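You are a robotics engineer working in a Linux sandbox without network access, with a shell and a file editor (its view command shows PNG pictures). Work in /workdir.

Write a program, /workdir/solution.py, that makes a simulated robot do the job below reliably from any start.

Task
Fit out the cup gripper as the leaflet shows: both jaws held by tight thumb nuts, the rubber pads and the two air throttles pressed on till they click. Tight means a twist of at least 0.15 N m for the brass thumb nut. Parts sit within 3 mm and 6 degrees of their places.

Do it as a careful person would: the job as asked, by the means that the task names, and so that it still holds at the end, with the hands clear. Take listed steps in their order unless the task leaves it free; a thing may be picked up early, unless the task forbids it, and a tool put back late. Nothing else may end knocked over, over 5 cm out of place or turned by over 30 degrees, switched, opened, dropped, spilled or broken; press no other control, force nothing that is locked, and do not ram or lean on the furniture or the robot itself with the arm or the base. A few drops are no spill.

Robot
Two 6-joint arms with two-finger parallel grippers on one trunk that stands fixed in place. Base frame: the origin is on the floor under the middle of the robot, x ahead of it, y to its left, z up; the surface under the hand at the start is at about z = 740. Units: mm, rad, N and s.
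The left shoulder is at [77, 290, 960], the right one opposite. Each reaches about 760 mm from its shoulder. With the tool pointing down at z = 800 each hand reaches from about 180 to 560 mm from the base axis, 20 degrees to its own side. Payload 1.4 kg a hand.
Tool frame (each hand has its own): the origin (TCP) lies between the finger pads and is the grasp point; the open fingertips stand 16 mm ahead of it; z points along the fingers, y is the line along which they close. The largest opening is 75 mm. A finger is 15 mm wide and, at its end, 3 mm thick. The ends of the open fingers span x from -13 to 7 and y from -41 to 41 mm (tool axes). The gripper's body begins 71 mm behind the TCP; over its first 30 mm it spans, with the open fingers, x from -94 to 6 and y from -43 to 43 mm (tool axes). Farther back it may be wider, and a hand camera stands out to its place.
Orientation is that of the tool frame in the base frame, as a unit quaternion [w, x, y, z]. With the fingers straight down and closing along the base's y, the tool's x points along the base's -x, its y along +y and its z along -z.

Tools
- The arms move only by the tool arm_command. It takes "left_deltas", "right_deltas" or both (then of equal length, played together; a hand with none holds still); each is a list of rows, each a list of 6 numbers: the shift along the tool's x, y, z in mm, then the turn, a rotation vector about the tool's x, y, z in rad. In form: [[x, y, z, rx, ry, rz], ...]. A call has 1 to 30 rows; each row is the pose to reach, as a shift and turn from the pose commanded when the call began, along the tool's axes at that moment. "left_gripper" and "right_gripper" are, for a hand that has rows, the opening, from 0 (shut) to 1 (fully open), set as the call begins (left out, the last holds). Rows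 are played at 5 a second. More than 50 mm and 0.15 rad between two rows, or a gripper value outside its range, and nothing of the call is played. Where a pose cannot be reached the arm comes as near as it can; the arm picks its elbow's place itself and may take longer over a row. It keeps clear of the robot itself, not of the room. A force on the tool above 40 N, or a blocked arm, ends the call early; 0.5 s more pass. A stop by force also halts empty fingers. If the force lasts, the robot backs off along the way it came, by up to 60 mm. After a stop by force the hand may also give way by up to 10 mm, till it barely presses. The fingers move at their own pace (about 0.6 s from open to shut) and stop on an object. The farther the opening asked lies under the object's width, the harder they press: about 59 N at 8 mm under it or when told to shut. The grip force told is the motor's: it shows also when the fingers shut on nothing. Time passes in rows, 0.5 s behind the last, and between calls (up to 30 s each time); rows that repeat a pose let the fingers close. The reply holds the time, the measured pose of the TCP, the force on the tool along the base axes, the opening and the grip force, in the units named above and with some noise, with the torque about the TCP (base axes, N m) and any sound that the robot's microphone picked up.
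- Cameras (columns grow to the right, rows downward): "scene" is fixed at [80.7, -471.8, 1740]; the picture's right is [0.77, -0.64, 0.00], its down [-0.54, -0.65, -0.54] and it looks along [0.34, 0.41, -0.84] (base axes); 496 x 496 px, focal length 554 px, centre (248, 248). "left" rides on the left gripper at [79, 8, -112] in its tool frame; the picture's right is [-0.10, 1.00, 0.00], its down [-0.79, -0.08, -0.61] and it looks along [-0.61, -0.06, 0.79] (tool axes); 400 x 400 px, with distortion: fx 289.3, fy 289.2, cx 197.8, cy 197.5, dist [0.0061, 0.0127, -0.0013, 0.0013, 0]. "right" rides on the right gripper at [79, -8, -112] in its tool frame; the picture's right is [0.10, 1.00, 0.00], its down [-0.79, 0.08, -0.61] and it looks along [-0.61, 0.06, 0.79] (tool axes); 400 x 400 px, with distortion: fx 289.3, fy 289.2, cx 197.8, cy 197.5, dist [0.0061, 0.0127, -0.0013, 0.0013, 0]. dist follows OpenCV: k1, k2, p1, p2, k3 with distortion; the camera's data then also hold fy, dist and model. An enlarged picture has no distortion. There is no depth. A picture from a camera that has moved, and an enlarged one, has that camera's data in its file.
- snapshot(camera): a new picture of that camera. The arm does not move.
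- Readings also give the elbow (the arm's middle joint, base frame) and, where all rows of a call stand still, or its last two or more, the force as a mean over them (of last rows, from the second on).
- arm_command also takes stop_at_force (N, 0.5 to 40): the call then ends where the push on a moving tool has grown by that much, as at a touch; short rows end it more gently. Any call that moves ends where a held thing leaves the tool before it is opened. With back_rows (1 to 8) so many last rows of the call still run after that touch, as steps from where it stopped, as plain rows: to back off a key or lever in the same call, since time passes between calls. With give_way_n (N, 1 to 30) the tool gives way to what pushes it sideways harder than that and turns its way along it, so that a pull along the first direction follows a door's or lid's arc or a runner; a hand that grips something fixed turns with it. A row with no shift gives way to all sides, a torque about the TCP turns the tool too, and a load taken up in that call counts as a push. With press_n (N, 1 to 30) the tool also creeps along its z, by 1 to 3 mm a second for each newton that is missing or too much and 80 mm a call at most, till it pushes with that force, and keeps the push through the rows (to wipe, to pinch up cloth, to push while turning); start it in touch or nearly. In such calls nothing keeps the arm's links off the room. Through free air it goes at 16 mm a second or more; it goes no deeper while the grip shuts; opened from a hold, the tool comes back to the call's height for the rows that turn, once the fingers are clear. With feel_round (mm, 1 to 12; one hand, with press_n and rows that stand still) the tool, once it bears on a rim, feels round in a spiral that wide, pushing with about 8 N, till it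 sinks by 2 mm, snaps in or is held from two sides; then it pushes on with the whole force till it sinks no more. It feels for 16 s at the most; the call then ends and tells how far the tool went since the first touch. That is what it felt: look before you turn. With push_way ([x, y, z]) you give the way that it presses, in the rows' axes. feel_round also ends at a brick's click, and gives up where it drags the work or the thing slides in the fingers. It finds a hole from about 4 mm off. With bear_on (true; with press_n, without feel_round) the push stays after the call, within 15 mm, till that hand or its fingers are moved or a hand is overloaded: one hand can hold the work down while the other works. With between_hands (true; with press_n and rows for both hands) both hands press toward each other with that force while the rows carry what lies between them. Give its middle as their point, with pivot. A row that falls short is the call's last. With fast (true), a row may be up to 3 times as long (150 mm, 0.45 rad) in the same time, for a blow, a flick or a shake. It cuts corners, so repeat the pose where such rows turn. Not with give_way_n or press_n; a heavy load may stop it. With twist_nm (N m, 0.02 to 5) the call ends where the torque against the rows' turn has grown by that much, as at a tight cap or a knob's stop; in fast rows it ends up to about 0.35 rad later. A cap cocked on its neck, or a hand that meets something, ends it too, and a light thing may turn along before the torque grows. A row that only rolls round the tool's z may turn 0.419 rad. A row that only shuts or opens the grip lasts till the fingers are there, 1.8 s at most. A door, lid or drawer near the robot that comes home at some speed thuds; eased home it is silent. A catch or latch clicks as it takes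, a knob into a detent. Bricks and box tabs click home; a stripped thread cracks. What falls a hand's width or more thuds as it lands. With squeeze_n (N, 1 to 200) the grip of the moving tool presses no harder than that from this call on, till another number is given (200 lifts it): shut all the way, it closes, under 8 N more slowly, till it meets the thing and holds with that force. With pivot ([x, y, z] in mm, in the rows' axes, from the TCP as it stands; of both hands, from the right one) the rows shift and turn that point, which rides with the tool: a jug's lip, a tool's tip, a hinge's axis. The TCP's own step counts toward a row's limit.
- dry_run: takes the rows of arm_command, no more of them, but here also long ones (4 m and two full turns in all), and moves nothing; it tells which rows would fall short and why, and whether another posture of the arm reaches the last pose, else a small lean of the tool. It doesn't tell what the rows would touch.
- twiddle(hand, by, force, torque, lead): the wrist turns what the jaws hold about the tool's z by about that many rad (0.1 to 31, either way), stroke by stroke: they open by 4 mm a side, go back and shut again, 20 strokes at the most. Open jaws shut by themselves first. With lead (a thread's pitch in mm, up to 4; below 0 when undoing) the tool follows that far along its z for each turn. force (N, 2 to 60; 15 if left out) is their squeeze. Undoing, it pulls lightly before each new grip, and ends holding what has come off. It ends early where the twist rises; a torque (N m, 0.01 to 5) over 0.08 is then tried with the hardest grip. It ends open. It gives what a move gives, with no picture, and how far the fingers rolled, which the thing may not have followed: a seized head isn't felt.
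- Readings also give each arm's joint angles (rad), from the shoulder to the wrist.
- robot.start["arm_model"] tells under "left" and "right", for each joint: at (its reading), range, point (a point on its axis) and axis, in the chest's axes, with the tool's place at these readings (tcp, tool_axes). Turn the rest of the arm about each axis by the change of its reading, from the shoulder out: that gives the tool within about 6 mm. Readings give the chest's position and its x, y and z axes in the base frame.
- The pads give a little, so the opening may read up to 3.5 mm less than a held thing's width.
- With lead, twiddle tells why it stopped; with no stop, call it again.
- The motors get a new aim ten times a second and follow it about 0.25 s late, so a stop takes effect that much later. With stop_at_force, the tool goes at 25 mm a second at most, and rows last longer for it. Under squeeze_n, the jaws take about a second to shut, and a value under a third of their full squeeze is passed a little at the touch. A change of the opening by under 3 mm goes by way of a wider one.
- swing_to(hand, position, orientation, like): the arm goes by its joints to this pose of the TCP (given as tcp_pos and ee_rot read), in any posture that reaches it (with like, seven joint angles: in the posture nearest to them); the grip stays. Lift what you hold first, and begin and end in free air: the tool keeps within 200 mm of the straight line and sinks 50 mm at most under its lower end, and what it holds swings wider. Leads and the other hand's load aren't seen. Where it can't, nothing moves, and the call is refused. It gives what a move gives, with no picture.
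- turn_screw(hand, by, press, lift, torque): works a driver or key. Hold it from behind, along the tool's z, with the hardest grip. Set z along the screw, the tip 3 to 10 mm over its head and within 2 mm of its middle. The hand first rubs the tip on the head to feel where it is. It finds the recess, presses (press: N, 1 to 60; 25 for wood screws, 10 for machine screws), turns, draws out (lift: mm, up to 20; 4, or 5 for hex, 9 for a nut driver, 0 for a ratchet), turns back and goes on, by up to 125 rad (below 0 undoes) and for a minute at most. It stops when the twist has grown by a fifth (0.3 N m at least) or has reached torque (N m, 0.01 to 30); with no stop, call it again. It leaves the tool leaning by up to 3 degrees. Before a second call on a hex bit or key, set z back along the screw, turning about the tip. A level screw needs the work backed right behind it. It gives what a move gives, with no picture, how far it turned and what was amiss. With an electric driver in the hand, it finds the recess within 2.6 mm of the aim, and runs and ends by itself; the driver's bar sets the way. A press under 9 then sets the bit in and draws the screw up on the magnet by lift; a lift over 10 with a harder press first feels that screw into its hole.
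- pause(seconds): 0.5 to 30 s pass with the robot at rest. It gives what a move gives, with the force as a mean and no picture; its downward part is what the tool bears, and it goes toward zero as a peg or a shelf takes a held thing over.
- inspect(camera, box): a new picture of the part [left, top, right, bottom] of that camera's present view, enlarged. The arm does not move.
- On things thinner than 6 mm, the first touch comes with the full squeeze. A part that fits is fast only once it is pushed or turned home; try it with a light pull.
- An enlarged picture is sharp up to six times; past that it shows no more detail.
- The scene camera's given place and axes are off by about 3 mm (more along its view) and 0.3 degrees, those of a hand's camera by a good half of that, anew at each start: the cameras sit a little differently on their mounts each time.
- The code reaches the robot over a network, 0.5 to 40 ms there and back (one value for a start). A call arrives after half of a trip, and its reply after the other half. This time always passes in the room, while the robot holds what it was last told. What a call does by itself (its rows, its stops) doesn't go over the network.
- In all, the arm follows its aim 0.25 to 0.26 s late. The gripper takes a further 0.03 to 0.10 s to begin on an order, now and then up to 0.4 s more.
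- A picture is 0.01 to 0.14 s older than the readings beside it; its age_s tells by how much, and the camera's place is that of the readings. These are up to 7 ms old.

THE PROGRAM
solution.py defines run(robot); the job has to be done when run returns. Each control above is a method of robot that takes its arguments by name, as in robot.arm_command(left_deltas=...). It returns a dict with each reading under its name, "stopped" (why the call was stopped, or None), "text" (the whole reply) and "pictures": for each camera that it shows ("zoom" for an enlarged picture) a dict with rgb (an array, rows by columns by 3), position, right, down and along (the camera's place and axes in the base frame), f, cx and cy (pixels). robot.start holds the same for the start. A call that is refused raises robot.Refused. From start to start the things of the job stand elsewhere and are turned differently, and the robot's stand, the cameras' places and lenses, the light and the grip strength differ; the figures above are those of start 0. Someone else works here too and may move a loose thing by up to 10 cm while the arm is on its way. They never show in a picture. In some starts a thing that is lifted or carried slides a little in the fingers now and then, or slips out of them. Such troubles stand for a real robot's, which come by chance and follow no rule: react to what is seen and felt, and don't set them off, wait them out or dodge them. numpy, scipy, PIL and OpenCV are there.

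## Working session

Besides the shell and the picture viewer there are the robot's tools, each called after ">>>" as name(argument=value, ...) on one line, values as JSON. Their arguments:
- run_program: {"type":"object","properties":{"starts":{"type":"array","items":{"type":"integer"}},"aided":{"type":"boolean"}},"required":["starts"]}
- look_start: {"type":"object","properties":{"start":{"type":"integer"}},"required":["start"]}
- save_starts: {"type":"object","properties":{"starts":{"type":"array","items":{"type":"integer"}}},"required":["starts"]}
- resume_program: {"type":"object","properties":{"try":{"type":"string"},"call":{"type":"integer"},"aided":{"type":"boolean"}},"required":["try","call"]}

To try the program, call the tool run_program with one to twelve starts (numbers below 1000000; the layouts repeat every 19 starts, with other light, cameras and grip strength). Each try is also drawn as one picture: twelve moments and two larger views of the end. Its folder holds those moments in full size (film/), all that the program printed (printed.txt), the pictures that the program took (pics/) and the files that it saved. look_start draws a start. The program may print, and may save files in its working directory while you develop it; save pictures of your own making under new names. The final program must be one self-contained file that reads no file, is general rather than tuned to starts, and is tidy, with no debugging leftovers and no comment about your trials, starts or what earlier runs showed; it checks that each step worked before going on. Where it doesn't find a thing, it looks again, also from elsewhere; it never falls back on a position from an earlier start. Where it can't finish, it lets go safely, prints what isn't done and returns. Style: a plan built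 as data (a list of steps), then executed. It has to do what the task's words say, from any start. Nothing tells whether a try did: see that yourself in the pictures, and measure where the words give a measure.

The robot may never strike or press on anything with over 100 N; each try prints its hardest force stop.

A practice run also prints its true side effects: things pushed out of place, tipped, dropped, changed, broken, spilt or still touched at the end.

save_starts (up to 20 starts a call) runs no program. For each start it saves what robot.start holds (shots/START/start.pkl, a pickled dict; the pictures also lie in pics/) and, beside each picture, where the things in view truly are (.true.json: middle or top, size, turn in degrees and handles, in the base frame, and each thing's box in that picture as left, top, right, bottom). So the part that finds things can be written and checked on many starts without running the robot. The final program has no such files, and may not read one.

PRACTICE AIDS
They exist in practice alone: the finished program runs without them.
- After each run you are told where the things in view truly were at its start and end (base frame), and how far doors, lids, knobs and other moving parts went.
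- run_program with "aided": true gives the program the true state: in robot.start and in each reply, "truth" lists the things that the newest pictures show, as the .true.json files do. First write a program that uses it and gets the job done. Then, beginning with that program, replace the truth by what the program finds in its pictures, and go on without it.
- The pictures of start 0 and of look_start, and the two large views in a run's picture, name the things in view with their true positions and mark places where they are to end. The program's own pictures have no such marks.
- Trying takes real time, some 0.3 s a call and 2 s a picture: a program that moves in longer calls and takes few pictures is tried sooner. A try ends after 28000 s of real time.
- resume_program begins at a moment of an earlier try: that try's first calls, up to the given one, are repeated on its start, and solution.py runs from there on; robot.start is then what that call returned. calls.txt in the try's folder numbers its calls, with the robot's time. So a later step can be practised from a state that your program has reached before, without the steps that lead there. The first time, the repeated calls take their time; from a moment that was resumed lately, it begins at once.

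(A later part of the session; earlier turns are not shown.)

```bash
cd /workdir && cat src/f_skills.py
```

```text
# ---------------------------------------------------------------- handling parts

IN_HAND = (2, 0.7, 2, 0.01, 0.06, 0.02)     # how far a part may be from where it was gripped
DOUBT = 2.2                                 # how well a part's size in a picture tells its distance
NUDGE = 3.5                                 # the force that slips a part down its pin


def pick(bench, part, leg):
    """Closes in on a part, looking at it again at each stage, and lifts it. False if it has moved."""
    arm, kind = leg.arm, part.kind
    bench.use(arm)
    part.pose, arm.opening = leg.start, leg.width + PLAY
    arm.travel(arm.backed(part.pose @ leg.grip, part.height + 8), wait=True)
    for stage in range(4):
        if not bench.locate(arm, part, 10 if stage else 18, 0.45):
            arm.move(arm.backed(arm.pose, 30))
            return False
        miss = (part.pose @ leg.grip - arm.pose)[:3, 3]
        note('pick', stage, 'miss', miss, 'part', to_row(part.pose)); obs(arm, part)  #DBG
        if np.abs(miss).max() < 1.6:
            break
        arm.move(part.pose @ leg.grip, pace=0.35, settle=True)
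    arm.grip(0.0)
    note('gripped', arm.read('width'), arm.read('grasp_force'))  #DBG
    if not -4.5 < arm.read('width') - leg.width < 2.5:
        raise Setback(f'the fingers did not close on the {kind.name}')
    bench.forget(part)
    held = inv(arm.pose) @ part.pose
    arm.held, arm.span = Thing(kind.solids, shift(y=-(held @ leg.grip @ PINCH)[Y, 3]) @ held, kind), leg.width
    arm.move(arm.raised(arm.pose, 25), pace=0.4)
    check_grip(arm, [arm.look(arm.load.points, 8)], [])
    return True


def check_grip(arm, views, screens):
    """Measures how the held part sits between the fingers."""
    if arm.empty:
        raise Setback(f'the {arm.held.kind.name} has slipped out of the fingers')
    scene, pinch = (views, [arm.load], [arm.hand, *screens]), arm.pose @ PINCH
    kept = match(*scene, np.multiply(IN_HAND, 0.03), 0.4, pinch)
    slid = (search if kept.quality < 0.33 else match)(*scene, IN_HAND, 5, pinch)
    found = slid if slid.quality - 0.06 * slid.surprise > kept.quality else kept
    note('held', kept.quality, slid.quality, to_row(inv(arm.load.pose) @ found.motion @ arm.load.pose) * SC)  #DBG
    if found.quality < 0.33 and found.count > 15:
        raise Setback(f'the {arm.held.kind.name} does not sit in the fingers as it was taken')
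    arm.held.pose = inv(arm.pose) @ found.motion @ arm.load.pose


def let_go(arm):
    """Opens the fingers, draws the hand up and returns the part."""
    part, arm.held = arm.load, None
    arm.grip(arm.span + PLAY)
    arm.move(arm.backed(arm.pose, part.height + 5), pace=0.4, wait=True)
    return part


def set_down(bench, arm, spot):
    """Puts the held part on the table; returns it, unless it was left to tip over."""
    goal = spot @ inv(arm.held.pose)
    arm.travel(arm.raised(goal, 20), wait=True)
    with contextlib.suppress(Setback):
        check_grip(arm, [arm.look(arm.load.points, 8)], [])
    arm.move(shift(z=-3) @ spot @ inv(arm.held.pose), pace=0.2, settle=True)
    note('set down', to_row(arm.load.pose), arm.read('force'))  #DBG
    part = let_go(arm)
    if lean(part.pose) > 0.15:
        bench.forget(part)
        return None
    part.pose = shift(*part.centre[:2], TABLE) @ turn(Z, heading(part.pose)) @ shift(*-part.middle[:2])
    bench.loose.append(part)
    return part


def fetch(bench, kind, seat):
    """Gets a part into a hand that can put it on the seat; returns that last leg of its way."""
    part = None
    for _ in range(8):
        part = part or bench.find(kind)
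        leg = plan_leg(bench, part, seat)
        if not leg.final:
            bench.scan(bench.look_over(apply(leg.end, part.middle), 400))
            leg = plan_leg(bench, part, seat)
        if not pick(bench, part, leg):
            part = None
        elif leg.final:
            return leg
        else:
            part = set_down(bench, leg.arm, leg.end)
    raise Setback(f'the {kind.name} could not be picked up')


def take_bearings(bench, arm, point, screens, margin=35):
    """Corrects the arm's pose against the fixture; returns a whole view and one round a point."""
    views = [arm.look(), arm.look(point[None], margin)]
    screens = [arm.hand, *screens, *(part for part in bench.fitted.values() if part not in bench.fast)]
    found = search(views, [bench.fixture, *bench.fast], screens, (3, 3, 3, 0.006, 0.006, 0.006), 4, shift(*point))
    note('bearings', round(found.quality, 2), found.count, apply(found.motion, point) - point, to_row(found.motion)[3:] * 1e3)  #DBG
    if found.quality < 0.4 or found.surprise > 5:
        raise Setback('the cup gripper does not show as it should')
    arm.skew = inv(found.motion) @ arm.skew
    for view in views:
        view.place(arm.pose @ arm.mount)
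    return views


def off_seat(arm, part, seat, doubt):
    """How far a part is beside its seat and above it, if its distance from the camera is that doubtful."""
    offset, ray = (part.pose - seat)[:3, 3], unit(part.centre - (arm.pose @ arm.mount)[:3, 3])
    offset -= ray * np.clip(offset[:2] @ ray[:2] / (ray[:2] @ ray[:2]), -doubt, doubt)
    return norm(offset[:2]), offset[Z]


def sight(bench, arm, seat, doubt=0.0):
    """Looks at the held part and its seat; returns how far it is beside the seat, and above it."""
    views = take_bearings(bench, arm, (arm.pose @ PINCH)[:3, 3] - 8 * UP, [arm.load])
    check_grip(arm, views[1:] if arm.held.kind.round else views, bench.fitted.values())
    note('sight', to_row(inv(seat) @ arm.load.pose) * SC, 'F', arm.read('force'))  #DBG
    return off_seat(arm, arm.load, seat, doubt)


def lower(arm, seat, heights, forces, circle=0.0):
    """Lowers the held part through heights over its seat, pressing, circling and shaking a little."""
    heights, forces, circle = np.broadcast_arrays(heights, forces, circle)
    rows = []
    for row, (height, force, radius) in enumerate(zip(heights, forces, circle)):
        goal = seat @ shift(radius * np.cos(row), radius * np.sin(row), height) @ inv(arm.held.pose)
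        rows.append(arm.pressing(goal, -force * UP) + SHAKE / 2 * (-1) ** row * (row < len(heights) - 1))
    arm.play(rows)
    note('lower', heights[-1], forces[-1], to_row(inv(seat) @ arm.load.pose) * SC, 'F', arm.read('force'))  #DBG


def line_up(bench, arm, seat):
    """Brings the held part to just above the pin that it goes on."""
    sight(bench, arm, seat)
    if arm.strain(seat @ inv(arm.held.pose)) > 108:
        raise Setback(f'the {arm.held.kind.name} has slid too far in the fingers')
    for _ in range(2):
        arm.move(seat @ shift(z=arm.held.kind.entry + 4) @ inv(arm.held.pose), pace=0.25, settle=True)
        if sight(bench, arm, seat)[0] < 2:
            break


def slip_on(bench, arm, seat):
    """Lowers the held part down its pin; False where it does not go as far as it should."""
    rest, height = arm.held.kind.rest, (arm.load.pose - seat)[Z, 3]
    for circle in (0.0, 2.0, 3.5):
        share = np.linspace(0, 1, 9 + int(max(height - rest, 0) / 2 + 3 * circle))
        lower(arm, seat, height + share * (rest - 2 - height), NUDGE * share ** 4, circle * np.sin(np.pi * share))
        if arm.clicked:
            return True
        beside, height = sight(bench, arm, seat, DOUBT)
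        if height < rest or beside > 4:
            return beside < 1.8
    return False


def straddle(bench, arm, pose, opening, height):
    """Brings the open fingers down from a height to a pose astride something on the fixture."""
    bench.use(arm)
    arm.opening = opening
    go = arm.move if norm((arm.pose - pose)[:2, 3]) < 25 and not arm.adrift else arm.travel
    go(arm.raised(pose, height), wait=True)
    take_bearings(bench, arm, (pose @ PINCH)[:3, 3], [])
    arm.move(pose, pace=0.3, settle=True)


def bring(bench, step, seat):
    """Puts the step's part on its pin, still held; returns the arm and the seat as spun for it."""
    kind, part = step.kind, bench.fitted.get(step.name)
    if part:
        leg = plan_hold(bench, kind, part.pose, [thing for thing in bench.built if thing is not part])
        arm, seat = leg.arm, seat @ turn(Z, heading(inv(seat) @ leg.end) * kind.round)
        straddle(bench, arm, leg.start @ leg.grip, kind.width + PLAY, part.height + 8)
        arm.grip(0.0)
        arm.held, arm.span = Thing(kind.solids, inv(arm.pose) @ leg.start, kind), kind.width
        del bench.fitted[step.name]
    else:
        leg = fetch(bench, kind, seat)
        arm, seat = leg.arm, leg.end
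        arm.travel(arm.raised(seat @ inv(arm.held.pose), kind.entry + 14), wait=True)
        line_up(bench, arm, seat)
    for _ in range(3):
        if slip_on(bench, arm, seat):
            return arm, seat
        arm.move(arm.raised(arm.pose, kind.entry + 14 - (arm.load.pose - seat)[Z, 3]), pace=0.25, wait=True)
        line_up(bench, arm, seat)
    raise Setback(f'the {kind.name} does not go on')


def measure(bench, arm, views, part, spread):
    """Finds a part on the fixture anew."""
    screens = [arm.hand, *(thing for thing in bench.built if thing is not part)]
    seen = best_match(views, [Thing(part.solids, part.pose)], screens, 5, 0.45, spread)
    if seen is None:
        raise Setback(f'the {part.kind.name} is not where it was put')
    part.pose = seen.pose


def leave(bench, arm, seat, force, spread, tolerance):
    """Stops pressing with that force, lets go of the part, and checks that it sits on its seat."""
    lower(arm, seat, 0, np.linspace(force - 1, 0, int(force)))
    part = let_go(arm)
    part.pose = seat
    measure(bench, arm, take_bearings(bench, arm, seat[:3, 3] + 12 * UP, [part]), part, spread)
    note('seated', to_row(inv(seat) @ part.pose) * SC)  #DBG
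    if norm(off_seat(arm, part, seat, DOUBT)) > tolerance:
        raise Setback(f'the {part.kind.name} does not sit right')
    return part


# ---------------------------------------------------------------- jaws, pads and throttles

ON_PIN = (0.7, 0.7, 3, 0.02, 0.02, 0.01)    # how far fitted parts may be from where they belong
ON_SLIDER = (0.5, 0.7, 0.7, 0.003, 0.003, 0.05)
LONGEST_LEAD = 100.0                        # an aim farther beyond the hand counts as a blocked arm


def seat_jaw(bench, step, seat):
    """Sets a jaw on its slider's stud and dowel."""
    bench.fitted[step.name] = leave(bench, *bring(bench, step, seat), NUDGE, ON_SLIDER, 2.0)


def straighten(bench, jaw, seat):
    """Turns a loose jaw into line by closing the fingers on its outer pin where that belongs."""
    x, y = PINS[-1]
    leg = plan_hold(bench, PAD, seat @ shift(x, y if jaw.kind is LEFT_JAW else -y), bench.built)
    arm, pose = leg.arm, leg.end @ leg.grip
    straddle(bench, arm, pose, 36, 25)
    arm.grip(6)
    arm.move(pose, settle=True)
    arm.grip(36)
    arm.move(arm.raised(pose, 25), pace=0.4)


def press_on(bench, step, seat):
    """Presses a pad or a throttle on, ever harder, till it clicks."""
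    arm, seat = bring(bench, step, seat)
    give = norm((arm.frames(arm.pressing(arm.pose, -UP))[-1] - arm.reading)[:3, 3])
    force, most = NUDGE, min(16.0, LONGEST_LEAD / give)
    while not arm.clicked and force < most:
        lower(arm, seat, 0, np.minimum(force + np.linspace(0.6, 3, 5), most))
        force = min(force + 3, most)
    bench.fitted[step.name] = leave(bench, arm, seat, force, ON_PIN, 3.0 if arm.clicked else 1.2)
    bench.fast.append(bench.fitted[step.name])


# ---------------------------------------------------------------- thumb nuts

PITCH = 1.0
TIGHT = 0.28                                # N m: well over what is asked, as the reading holds friction too
ASKEW = 0.025                               # a jaw that is turned by more than this is set straight
LIGHT_GRIP, LET_GO = NUT.width - 2.6, NUT.width + 9


def swing(stroke, start, end, opening, gap, hop=0.0):
    """Sets the fingers and swings the hand round a nut, rising by `hop` on the way."""
    arm, phase = stroke.arm, np.linspace(0, np.pi, int(4 + 3 * abs(end - start)))
    spins, heights = start + (end - start) * (1 - np.cos(phase)) / 2, gap - 1.5 + hop * np.sin(phase)
    arm.opening = opening
    arm.play(arm.angles(stroke.seat @ turn(Z, spins) @ shift(z=heights) @ stroke.grip), fast=True)
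    note('swing', end, arm.read('torque'), arm.read('force'), arm.read('width'), arm.read('grasp_force'), to_row(inv(stroke.seat @ turn(Z, end)) @ arm.pose @ inv(stroke.grip)) * SC)  #DBG


def start_nut(bench, step, seat):
    """Sets a nut on the stud and gives it a first turn, so that the thread takes."""
    arm, spun = bring(bench, step, seat)
    gap, grip = (arm.load.pose - seat)[Z, 3], inv(arm.held.pose)
    lower(arm, spun, gap, np.linspace(NUDGE - 1, 0, 3))
    end = np.clip(swing_range(arm, NUT, spun, grip, [])[0], -1.4, -0.4)
    swing(Stroke(arm, spun, grip, 0, end), 0, end, 0, gap - 1.5)
    nut = let_go(arm)
    nut.pose = seat @ shift(z=gap)
    return nut


def gauge(bench, stroke, nut, jaw):
    """Looks at a nut and the jaw under it; returns the gap between them."""
    stroke.arm.rest()
    views = take_bearings(bench, stroke.arm, nut.centre, [])
    measure(bench, stroke.arm, views[1:], nut, (0.3, 0.3, 3, 0.003, 0.003, 0.003))
    gap = (nut.pose - stroke.seat)[Z, 3]
    nut.pose, jaw.pose = stroke.seat @ shift(z=gap), stroke.seat @ shift(z=-JAW_HEIGHT)
    measure(bench, stroke.arm, views, jaw, ON_SLIDER)
    note('GAP', gap, 'jaw', to_row(inv(stroke.seat) @ jaw.pose) * SC)  #DBG
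    return gap


def run_down(bench, stroke, nut, jaw, until):
    """Turns a nut with a light grip, stroke by stroke, till the gap under it is down to `until`."""
    advance = PITCH * (stroke.start - stroke.end) / (2 * np.pi)
    straddle(bench, stroke.arm, nut.pose @ turn(Z, stroke.start) @ stroke.grip, LET_GO + 6, 20)
    for _ in range(10):
        gap = gauge(bench, stroke, nut, jaw)
        if gap <= until + 0.15:
            return
        for gap in np.arange(gap, max(until, gap - 2), -advance):
            swing(stroke, stroke.start, stroke.end, LIGHT_GRIP, max(gap - 2, 0))
            swing(stroke, stroke.end, stroke.start, LET_GO, max(gap - 2, 0), hop=10)
        nut.pose = stroke.seat @ shift(z=gap - advance)
    raise Setback('the thumb nut does not run down')


def tighten(stroke):
    """Turns a nut by small steps with a firm grip till it is tight; while it is slack, on with a light one."""
    arm, middle = stroke.arm, (stroke.start + stroke.end) / 2
    for again in range(12):
        swing(stroke, stroke.end if again else stroke.start, middle + 0.25, LET_GO, 0.5, hop=8)
        arm.grip(0.0)
        twists = [0.0]
        for spin in middle + 0.25 - 0.07 * np.arange(1, 10):
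            arm.play([arm.angles(stroke.seat @ turn(Z, spin) @ stroke.grip)])
            twists.append(arm.read('torque')[Z])
            if sorted(twists)[-2] >= TIGHT or (len(twists) > 3 and max(twists) < TIGHT / 2):
                break
        arm.grip(LET_GO)
        note('twists', np.array(twists))  #DBG
        if sorted(twists)[-2] >= 0.9 * TIGHT:
            return
        swing(stroke, spin, stroke.start, LET_GO, 0, hop=8)
        swing(stroke, stroke.start, stroke.end, LIGHT_GRIP, 0)
    raise Setback('the thumb nut does not get tight')


def screw_on(bench, step, seat):
    """Runs a thumb nut down its stud and tightens it, with the jaw under it in line."""
    if step.name not in bench.fitted:
        bench.fitted[step.name] = start_nut(bench, step, seat)
    nut, jaw, stroke = bench.fitted[step.name], bench.fitted[step.jaw], plan_stroke(bench, seat)
    note('stroke', stroke.arm.side, np.arccos(-stroke.grip[2, 2]), stroke.start, stroke.end)  #DBG
    run_down(bench, stroke, nut, jaw, 0.7)
    for _ in range(3):
        if abs(heading(inv(seat) @ jaw.pose)) > ASKEW:
            straighten(bench, jaw, seat)
            run_down(bench, stroke, nut, jaw, 0.7)
    checkpoint(bench, 'near', stroke=stroke)  #DBG
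    tighten(stroke)
    stroke.arm.move(stroke.arm.raised(stroke.arm.pose, 20), pace=0.4)
    if gauge(bench, stroke, nut, jaw) > 1.2:
        raise Setback('the thumb nut has jammed above the jaw')
    bench.fast += [jaw, nut]


# ---------------------------------------------------------------- after a setback

def free_hands(bench):
    """Sets down what a hand still holds, and lifts the hands clear of the work."""
    for arm in bench.arms:
        if arm.held and arm.empty:
            bench.forget(arm.load)
            arm.held = None
        if arm.held and not arm.clicked:
            arm.move(arm.aloft(arm.pose), pace=0.4)
            things = bench.built + bench.loose
            up = arm.load.pose[Z, :3] if lean(arm.load.pose) > 0.3 else UP
            spots = free_spots(arm.held, things) @ tipped(arm.held, up)
            set_down(bench, arm, spots[effort(arm, spots @ inv(arm.held.pose), arm.span, things).argmin()])
        arm.held = None
        arm.grip(max(arm.opening, 40.0))
        arm.move(arm.aloft(arm.pose), pace=0.4)


def withdraw(bench):
    free_hands(bench)
    for arm in bench.arms:
        arm.park()


def look_at_seat(bench, step, seat):
    """Notes whether the step's part has been left on its pin."""
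    bench.fitted.pop(step.name, None)
    arm = bench.arms[int(seat[Y, 3] < 0)]
    bench.look_from_above(arm, seat[:3, 3], (250, 0.6, 0))
    options = [Thing(step.kind.solids, seat @ shift(z=z), step.kind) for z in np.arange(0, step.kind.entry, 5)]
    views = take_bearings(bench, arm, seat[:3, 3] + 15 * UP, options[:1], 50)
    part = best_match(views, options, [arm.hand, *bench.built], 5, 0.54, (1, 1, 3, 0.03, 0.03, 0.05))
    note('on seat', part and to_row(inv(seat) @ part.pose) * SC)  #DBG
    if part:
        bench.fitted[step.name] = part
```

```bash
cd /workdir && cat src/b_models.py src/c_vision.py
```

```text
# ---------------------------------------------------------------- the kit

# The fixture's frame: the middle of its plate, on the table, x toward the air ports.
SLIDER_Y, SLIDER_TOP, BODY_TOP = 33.0, 65.9, 58.1
STUD_X, STUD_TOP = 25.7, 87.1
PORT_X, PORT_SEAT, PORT_TOP = 77.7, 62.0, 72.7
# A jaw's frame: the foot of its stud hole, x toward its root.
JAW_HEIGHT, PIN_TOP = 13.8, 30.4
PINS = ((-63.85, 9.7), (-115.1, 6.3))
ARC_X, ARC_Y = -86.85, -33.0


def fixture_solids():
    solids = [box(-106.9, 106.9, -84.7, 84.7, 0, 7.75, 'blue', (20, 0, 20), 1.0),
              box(-80.1, -64.5, -61.7, 61.7, 7.75, SLIDER_TOP, 'any', (12, 4, 0), 1.0),
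              box(-2.45, 95.7, -60.1, 60.1, 7.75, BODY_TOP, 'any', (15, 4, 0), 3.0),
              box(-2.55, -2.45, -34.5, 34.5, 36.1, 51.7, 'dark', (12, 4, 12))]
    for y, colour in ((SLIDER_Y, 'blue'), (-SLIDER_Y, 'red')):
        solids += [box(0.7, 39.5, y - 14.8, y + 14.8, BODY_TOP, SLIDER_TOP, 'dark', bevel=0.6),
                   Drum(STUD_X, y, 2.87, SLIDER_TOP, STUD_TOP, 'any', bevel=1.2),
                   Drum(STUD_X - 17.1, y, 2.7, SLIDER_TOP, 72.8, 'any', 'sides', 8, 1.2),
                   Drum(PORT_X, y, 14.8, BODY_TOP + 0.1, BODY_TOP + 0.1, colour, 'ring', 32),
                   Drum(PORT_X, y, 8.0, BODY_TOP, PORT_SEAT),
                   Drum(PORT_X, y, 3.74, PORT_SEAT, PORT_TOP, 'any', bevel=1.0)]
    return solids


def jaw_solids(side):
    """A jaw whose arc bulges toward +y (side 1) or -y (side -1)."""
    def piece(polygon, rim, upright):
        return slab(np.multiply(polygon, (1, side)), 0, JAW_HEIGHT, 'dark', (rim, upright, rim), 0.3)

    def arc(radius, angle):
        return ARC_X + radius * np.sin(angle), ARC_Y + radius * np.cos(angle)

    solids = [piece([(-24, -11.9), (12, -11.9), (12, 11.9), (-24, 11.9), (-24, -5.75)],
                    (10, 8, 10, 0, 2), (4, 4, 4, 0, 0)),
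              piece([(-50, -5.75), (-24, -5.75), (-24, 11.9), (-52, 11.9)], (8, 0, 8, 0), 0)]
    angles = np.linspace(-0.902, 0.902, 13)
    for a, b in zip(angles, angles[1:]):
        tip = 4 * (a == angles[0])
        solids.append(piece([arc(40.4, a), arc(40.4, b), arc(56.55, b), arc(56.55, a)],
                            (2, 0, 2, tip), (tip, 0, 0, tip)))
    solids += [Drum(x, side * y, 4.05, JAW_HEIGHT, PIN_TOP, 'any', bevel=2.25) for x, y in PINS]
    return solids + [Drum(x, 0, radius, z, z, 'any', shows) for x, radius in ((0, 3.45), (-17.1, 3.0))
                     for z, shows in ((JAW_HEIGHT, 'ring'), (0, 'bore'))]


def throttle_solids(colour):
    return [Drum(0, 0, 8.8, 0, 11, colour, 'sides foot', 48),
            Drum(0, 0, 8.8, 10, 19.15, colour, 'top sides', 40, 0.4),
            Drum(0, 0, 7.0, 19.15, 26.05, 'any', bevel=0.8),
            Drum(0, 0, 2.5, 26.05, 29.8),
            Drum(0, 0, 5.0, 29.8, 35.1, 'any', marks=24, bevel=0.8)]


NUT_SOLIDS = [Drum(0, 0, 8.0, 0, 3.36, 'brass', 'foot', 48),
              Drum(0, 0, 10.93, 4.5, 13, 'brass', 'sides', 72),
              Drum(0, 0, 10.6, 3.36, 4.5, 'brass', 'foot', 48),
              Drum(0, 0, 10.6, 13, 14, 'any', 'ring', 56),
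              Drum(0, 0, 3.3, 14, 14, 'any', 'ring', 24),
              Drum(0, 0, 8.0, 0, 0, 'any', 'bore', 32),
              Drum(0, 0, 3.9, 0, 0, 'any', 'bore', 24)]
PAD_SOLIDS = [Drum(0, 0, 9.89, 0, 14, 'orange', 'sides foot', 48, 0.4),
              Drum(0, 0, 9.89, 10, 25.7, 'orange', 'top sides', 48, 2.4),
              Drum(0, 0, 4.35, 0.55, 0.55, 'any', 'bore', 40)]

# A part is gripped across `width` at `grip_x`, with the fingertips `grip_z` above its foot.
# Its foot meets its pin at `entry` above its seat, and a light push takes it below `rest`.
Kind = namedtuple('Kind', 'name colour solids round width grip_x grip_z entry rest')
LEFT_JAW = Kind('left jaw', 'dark', jaw_solids(1), False, 23.8, -11, 3.5, STUD_TOP - SLIDER_TOP, 1.8)
RIGHT_JAW = LEFT_JAW._replace(name='right jaw', solids=jaw_solids(-1))
NUT = Kind('thumb nut', 'brass', NUT_SOLIDS, True, 21.4, 0, 3.5, STUD_TOP - SLIDER_TOP - JAW_HEIGHT, 6.8)
PAD = Kind('rubber pad', 'orange', PAD_SOLIDS, True, 19.8, 0, 7.0, PIN_TOP - JAW_HEIGHT, 5.0)
BLUE_THROTTLE = Kind('blue throttle', 'blue', throttle_solids('blue'), True, 17.6, 0, 9.5, PORT_TOP - PORT_SEAT, 5.0)
RED_THROTTLE = BLUE_THROTTLE._replace(name='red throttle', colour='red', solids=throttle_solids('red'))
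KINDS = (LEFT_JAW, RIGHT_JAW, NUT, PAD, BLUE_THROTTLE, RED_THROTTLE)


def handles(kind):
    """Wherever the fingers can close on a part: a frame whose y lies across it, and the width there."""
    flat = turn(X, np.pi / 2)
    if kind.round:
        height = max(solid.z1 for solid in kind.solids)
        across = shift(z=kind.grip_z + 5) @ turn(Z, np.arange(0, 2 * np.pi, np.pi / 18))
        along = shift(z=height / 2) @ turn(X, [0, np.pi]) @ flat
        return [(frame, kind.width) for frame in across] + [(frame, height) for frame in along]
    side = 1 if kind is LEFT_JAW else -1
    bars = [(shift(kind.grip_x), kind.width), (shift(-37, 3.1 * side), 17.6)]
    bars += [(shift(ARC_X, ARC_Y * side) @ turn(Z, -angle * side) @ shift(y=48.5 * side), 16.1)
             for angle in (-0.06, -0.7, -0.4, 0.3, 0.6)]
    bars = [(frame @ shift(z=JAW_HEIGHT / 2), width) for frame, width in bars]
    bars += [(frame @ flat, JAW_HEIGHT) for frame, _ in bars[:3]]
    return [(frame @ turn(Z, flip), width) for frame, width in bars for flip in (0, np.pi)]


# Sections of a finger in the tool frame: z, x of its back, y of its inner and outer faces.
FINGER = np.array([(13.2, -6.0, -0.2, 2.5), (0.2, -18.1, 0.1, 4.8), (-13.8, -30.6, 0.85, 7.3),
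                   (-32.8, -47.3, 1.9, 15.1), (-53, -95, 2.0, 24), (-71, -95, 2.0, 24)])
FINGER_FRONT = 6.6


def hand_solids(opening):
    solids = [box(-94, 9, -62, 62, -100, -64)]
    for side in (1, -1):
        sections = [[(x, side * (opening / 2 + y), z) for x, y in
                     ((back, inner), (FINGER_FRONT, inner), (FINGER_FRONT, outer), (back, outer))]
                    for z, back, inner, outer in FINGER]
        solids += [Prism(sections[i], sections[i + 1], 'dark' if i < 3 else None, (4 * (i == 0), 10, 0))
                   for i in range(len(FINGER) - 1)]
    return solids


def hand_points(opening):
    """Points on the fingers, the gripper's body, the camera and its rod."""
    points = list(itertools.product((-94, -44, 7), (-45, -15, 15, 45), (-70,)))
    cube = list(itertools.product((-12, 0, 12), (-20, -7, 7, 20), (-12, 12)))
    points += [*apply(shift(87, 0, -123) @ turn(Y, -0.66), cube), *((x, 0, -118) for x in (30, 45, 60))]
    for z in np.linspace(-53, 13, 9):
        back, outer = (np.interp(z, FINGER[::-1, 0], FINGER[::-1, column]) for column in (1, 3))
        across = [side * (opening / 2 + y) for side in (1, -1) for y in (0, outer)]
        points += itertools.product(np.linspace(back, FINGER_FRONT, 3), across, (z,))
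    return np.array(points)


# ---------------------------------------------------------------- seeing

class View:
    """A picture and the pose of the camera that took it."""

    def __init__(self, picture, pose):
        self.image = cv2.GaussianBlur(np.asarray(picture['rgb'], np.float32), (0, 0), 0.7)
        self.size, self.focal = len(self.image), picture['f']
        self.middle = np.array([picture['cx'], picture['cy']]) - 0.5
        self.place(pose)

    def place(self, pose):
        self.axes, self.eye = pose[:3, :3], pose[:3, 3]

    def local(self, points):
        return (points - self.eye) @ self.axes

    def pixels(self, points):
        local = self.local(points)
        return self.middle + self.focal * local[..., :2] / np.maximum(local[..., 2:], 1)

    def rays(self, pixels):
        return unit(np.insert((pixels - self.middle) / self.focal, 2, 1, axis=-1) @ self.axes.T)

    def on_level(self, pixels, z):
        """Where the rays through pixels meet the height z."""
        rays = self.rays(pixels)
        return self.eye + rays * (z - self.eye[2]) / np.minimum(rays[..., 2:], -1e-3)

    def shows(self, points, screens, border=3):
        pixels = self.pixels(points)
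        shown = ((pixels > border) & (pixels < self.size - 1 - border)).all(1) & (self.local(points)[:, 2] > 20)
        for screen in screens:
            shown[shown] = ~screen.hides(self.eye, points[shown], 0.3)
        return shown

    def sample(self, pixels):
        pixels = pixels.astype(np.float32)
        return cv2.remap(self.image, pixels[..., 0], pixels[..., 1], cv2.INTER_LINEAR,
                         borderMode=cv2.BORDER_REPLICATE)

    def cover(self, things, colours=None):
        """A mask of the pixels in which the things show, or their solids of some colours."""
        mask = np.zeros((self.size, self.size), np.uint8)
        for thing in things:
            for solid in thing.solids:
                if colours is None or solid.colour in colours:
                    corners = self.pixels(apply(thing.pose, solid.corners)).clip(-2e4, 2e4)
                    cv2.fillConvexPoly(mask, cv2.convexHull(corners.round().astype(np.int32)), 1)
        return mask

    def covered(self, patch, parts, margin=10):
        """Which pixels of a patch lie on one of the parts of its colour, or within a margin round it."""
        gaps = cv2.distanceTransform(1 - self.cover(parts, [patch.colour]), cv2.DIST_L2, 3)
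        return gaps[patch.pixels[:, Y], patch.pixels[:, X]] < margin * self.focal / (self.eye[Z] - TABLE)

    def window(self, image, point, reach, size):
        """A view of `reach` round a point, cut from an image that goes with this view."""
        scale = size / 2 / reach * self.local(point)[Z] / self.focal
        offset = size / 2 - scale * self.pixels(point)
        window = copy.copy(self)
        window.size, window.focal, window.middle = size, scale * self.focal, scale * self.middle + offset
        window.image = cv2.warpAffine(image, np.c_[scale * np.eye(2), offset], (size, size))
        return window

    def patches(self, screens, anywhere=()):
        """Yields the patches that stand out from the table; those of some colours also on the screens."""
        def free(colours):
            return cv2.dilate(self.cover(screens, colours), np.ones((9, 9))) == 0

        level, beside = np.log(self.image + 12), free(None)
        table = level[beside & on_bench(self.on_level(np.mgrid[:self.size, :self.size].T, TABLE))]
        if not len(table):
            return
        red, green, blue = np.moveaxis(level - np.median(table, 0), -1, 0)
        warm, yellow = red - green, green - blue
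        grey = (np.abs(warm) < 0.25) & (np.abs(yellow) < 0.25)
        masks = [('orange', (warm > 0.5) & (yellow > 0.25)), ('red', (warm > 0.4) & (yellow < 0.25)),
                 ('brass', (warm < 0.5) & (yellow > 0.35) & (yellow > 1.6 * warm)),
                 ('blue', yellow + warm < -0.55), ('dark', grey & (green < -0.9))]
        if 'dark' in anywhere:              # a fallen jaw may catch the light
            masks.append(('dark', grey & (green < np.where(beside, -0.4, -0.6))))
        for colour, mask in masks:
            scope = free((colour, None)) if colour in anywhere else beside
            mask = cv2.morphologyEx((mask & scope).astype(np.uint8), cv2.MORPH_OPEN, np.ones((2, 2)))
            labels = mask * cv2.connectedComponents(cv2.dilate(mask, np.ones((5, 5))))[1]
            for label in np.flatnonzero(np.bincount(labels.ravel())[1:] > 12) + 1:
                yield Patch(colour, np.argwhere(labels == label)[:, ::-1], scope)


Patch = namedtuple('Patch', 'colour pixels scope')      # the scope is the mask in which it was sought


def on_bench(points):
    """Whether points lie over the part of the table that the arms can work on."""
    return (points[..., X] > 190) & (np.hypot(points[..., X] - 60, np.abs(points[..., Y]) - 300) < 790)


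def tint(rgb, colour):
    """A measure that is higher on things of that colour than beside them."""
    red, green, blue = np.moveaxis(rgb, -1, 0)
    total = red + green + blue + 30
    if colour == 'dark':
        return -np.log(total) / 1.2
    if colour == 'blue':
        return np.clip((blue - red) / total / 0.25, 0, 1)
    if colour == 'brass':
        return np.clip(((green - blue) / total - 0.07) / 0.12, 0, 1)
    return np.clip(((red - green) / total - 0.1) / 0.2, 0, 1)


def find_edges(view, things, screens, reach):
    """Seeks the picture's edge within `reach` pixels of each outline point of the things.

    Returns the points, their normals in the picture, the edges' places along them, and weights.
    """
    found = []
    for thing in things:
        outline = thing.outline(view.eye)
        shown = view.shows(outline[0], [other for other in (*things, *screens) if other is not thing])
        found.append([column[shown] for column in outline])
    points, normals, colours = (np.concatenate(column) for column in zip(*found))
    pixels, normals = view.pixels(points), unit((normals @ view.axes)[:, :2])
    if not len(points):
        return points, normals, np.zeros(0), np.zeros(0)
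    steps = np.arange(-int(reach) - 3, int(reach) + 3.1, 0.5)
    lines = pixels[:, None] + steps[:, None] * normals[:, None]
    aside = (normals[:, ::-1] * (1, -1))[:, None]
    profile = sum(view.sample(lines + k * aside) for k in (-1, 0, 1)) / 3
    slope, steps = norm(profile[:, 6:-2] - profile[:, 2:-6], axis=2), steps[4:-4]
    weight = np.minimum(slope / 40, 1)
    for colour in set(colours) - {'any'}:
        rows = colours == colour
        level, dark = tint(profile[rows], colour), tint(profile[rows], 'dark')
        shaded = np.clip(2 - profile[rows][:, :-8].sum(2) / 35, 0, 1)      # deep shade has no colour to tell
        drop = np.maximum(level[:, :-8] - level[:, 8:], shaded * (dark[:, :-8] - dark[:, 8:]))
        weight[rows] = np.clip(drop / 0.4, 0, 1) * np.minimum(slope[rows] / 15, 1)
    score, rows = weight * np.sqrt(slope), np.arange(len(points))
    score[:, 1:-1] *= (slope[:, 1:-1] >= slope[:, :-2]) & (slope[:, 1:-1] > slope[:, 2:])
    # Edges are preferred near the one slide of the whole outline that most of them agree on.
    slides = np.mgrid[-1:1:21j, -1:1:21j].reshape(2, -1)
    slides = slides[:, norm(slides, axis=0) <= 1]
    columns = np.searchsorted(steps, reach * normals @ slides - 0.25).clip(0, len(steps) - 1)
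    votes = gaussian_filter1d(score, 1 + reach / 4)[rows[:, None], columns].sum(0)
    agreed = reach * normals @ slides[:, np.argmax(votes * (1 - 0.25 * dot(slides.T, slides.T)))]
    best = (score * np.exp(-((steps - agreed[:, None]) / max(2, reach / 2)) ** 2))[:, 1:-1].argmax(1) + 1
    a, b, c = (slope[rows, best + k] for k in (-1, 0, 1))
    offset = steps[best] + 0.5 * np.clip(0.5 * (a - c) / np.minimum(a - 2 * b + c, -1e-6), -1, 1)
    return points, normals, dot(pixels, normals) + offset, weight[rows, best] * (score[rows, best] > 0)


Match = namedtuple('Match', 'motion quality count surprise')


def match(views, things, screens, spread, reach, frame=None, motion=np.eye(4)):
    """Finds the rigid motion that lays the things' outlines on the edges in the views.

    `spread` is how far the things may be off (three shifts and three turns in `frame`, or about
    the first thing's middle) and `reach` how far from the outlines edges are sought at first.
    The quality of the match is the share of the outline that has an edge under it in the end,
    its surprise the motion measured in spreads.
    """
    frame = things[0].pose @ shift(*things[0].middle) if frame is None else frame
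    stiffness = 1 / np.square(spread)
    scales = [view.focal / norm(frame[:3, 3] - view.eye) for view in views]
    row, hits = to_row(inv(frame) @ motion @ frame), []
    finest = 0.6 if things[0].solids is NUT_SOLIDS else 0.3          # a knurl's outline is wavy
    for span in np.geomspace(reach, finest, 2 + int(2.2 * np.log(reach / finest))):
        moved = [Thing(thing.solids, motion @ thing.pose) for thing in things]
        spans = [max(2.0, span * scale) for scale in scales]
        edges = [find_edges(view, moved, screens, s) for view, s in zip(views, spans)]
        undo = inv(motion)
        for tolerance in (4, 2, 1, 1):
            matrix, pull, hits = np.diag(stiffness), -stiffness * row, []
            for view, s, (points, normals, places, weights) in zip(views, spans, edges):
                points = apply(motion @ undo, points)
                local, miss = view.local(points), (places - dot(view.pixels(points), normals)) / (0.35 * s)
                rate = np.c_[normals, -dot(normals, local[:, :2]) / local[:, 2]] @ view.axes.T @ frame[:3, :3]
                rate *= view.focal / local[:, 2:] / (0.35 * s)
                rate = np.c_[rate, np.cross(apply(inv(frame), points) - row[:3], rate)]
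                trust = weights / (1 + (miss / tolerance) ** 2) ** 2
                matrix, pull = matrix + rate.T @ (rate * trust[:, None]), pull + rate.T @ (trust * miss)
                hits += list((np.abs(miss) < 1.7) & (weights > 0.15))
            row = row + np.linalg.solve(matrix, pull)
            motion = frame @ from_row(row) @ inv(frame)
    sketch(views, things, screens, motion, hits, row)  #DBG
    return Match(motion, sum(hits) / max(len(hits), 20), len(hits), np.abs(row / spread).max())


def search(views, things, screens, spread, reach, frame=None):
    """Matches things and, while the outcome is doubtful, starts again from there and from round about."""
    best = match(views, things, screens, spread, reach, frame)
    around = [shift(*step * reach * axis) for axis in views[0].axes.T[:2] for step in (1.6, -1.6)]
    for start in (None, *around, None):
        if best.quality < (0.8 if start is None else 0.6):
            found = match(views, things, screens, spread, reach, frame, best.motion if start is None else start)
            best = found if found.quality > best.quality + 0.02 else best
    return best


STANDING = (5, 5, 3, 0.015, 0.015, 0.1)     # how far a loose part may be from where it seems to be
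FALLEN = (4, 4, 4, 0.12, 0.12, 0.12)


def best_match(views, options, screens, reach, quality, spread=None, least=30, insist=False):
    """Moves each option to where it matches and sorts them, best first; returns the best that is good enough."""
    scores, good = {}, []
    for option in options:
        leeway = spread or (STANDING if lean(option.pose) < 0.1 else FALLEN)
        found = (search if insist else match)(views, [option], screens, leeway, reach)
        option.pose = found.motion @ option.pose
        scores[option] = (found.quality - 0.4) * np.sqrt(found.count)
        if found.quality > quality and found.count >= least and found.surprise < 5:
            good.append(option)
            if insist and found.quality > 0.82:
                break
    options.sort(key=lambda option: -scores.get(option, -np.inf))
    return max(good, key=scores.get, default=None)


def contest(views, options, screens, quality, least):
    """Matches options in rounds, the better ones going on; returns the winner if it is good enough."""
    for reach in (6, 5, 3, 3, 2):
        best = best_match(views, options, screens, reach, quality, least=least)
        options = options[:1 + len(options) // 3]
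    return best


def attitudes(kind, fallen):
    """Groups of the ways in which a part may be turned, standing or also fallen over."""
    yaws = turn(Z, np.arange(0, 2 * np.pi, np.pi / 24))
    if kind.round:
        tumbles = [turn(X, np.pi), *yaws[::4] @ turn(X, np.pi / 2)]
        return [[attitude] for attitude in [np.eye(4)] + tumbles * fallen]
    tumbles = [turn(Y, [-0.25, 0, 0.25]) @ turn(X, roll) for roll in np.arange(0.2, 2 * np.pi, np.pi / 7)]
    return [(half[:, None] @ tumble).reshape(-1, 4, 4)
            for tumble in [np.eye(4)] + tumbles * fallen for half in np.split(yaws, 2)]


def guesses(kind, view, patch, level, fallen):
    """The poses, resting at a level, in which a part of that kind covers a patch best."""
    part = Thing(kind.solids, np.eye(4))
    point = view.on_level(patch.pixels.mean(0), level + 10)
    area = on_bench(point) * len(patch.pixels) * (view.local(point)[Z] / view.focal) ** 2
    if not (70 < area < 1500 if kind.round else 1000 < area < 12000):
        return []
    evidence = -patch.scope.astype(np.float32)
    evidence[patch.pixels[:, Y], patch.pixels[:, X]] = 4 if kind.round else 1
    window = view.window(evidence, point, 1.7 * part.radius, 100)

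    def fit(attitude):
        height = ((part.middle - part.corners) @ attitude[Z, :3]).max()
        centred = attitude @ shift(*-part.middle)
        part.pose = shift(*window.on_level(np.full(2, 50), level + height)) @ centred
        template = window.cover([part], [kind.colour])[18:82, 18:82].astype(np.float32)
        _, score, _, corner = cv2.minMaxLoc(cv2.matchTemplate(window.image, template, cv2.TM_CCORR))
        return score, shift(*window.on_level(np.add(corner, 32), level + height)) @ centred

    fits = [max(map(fit, group), key=lambda fit: fit[0]) for group in attitudes(kind, fallen)]
    top = max(score for score, _ in fits)
    return [Thing(kind.solids, pose, kind) for score, pose in fits if kind.round or score >= top - 0.4 * abs(top)]
```

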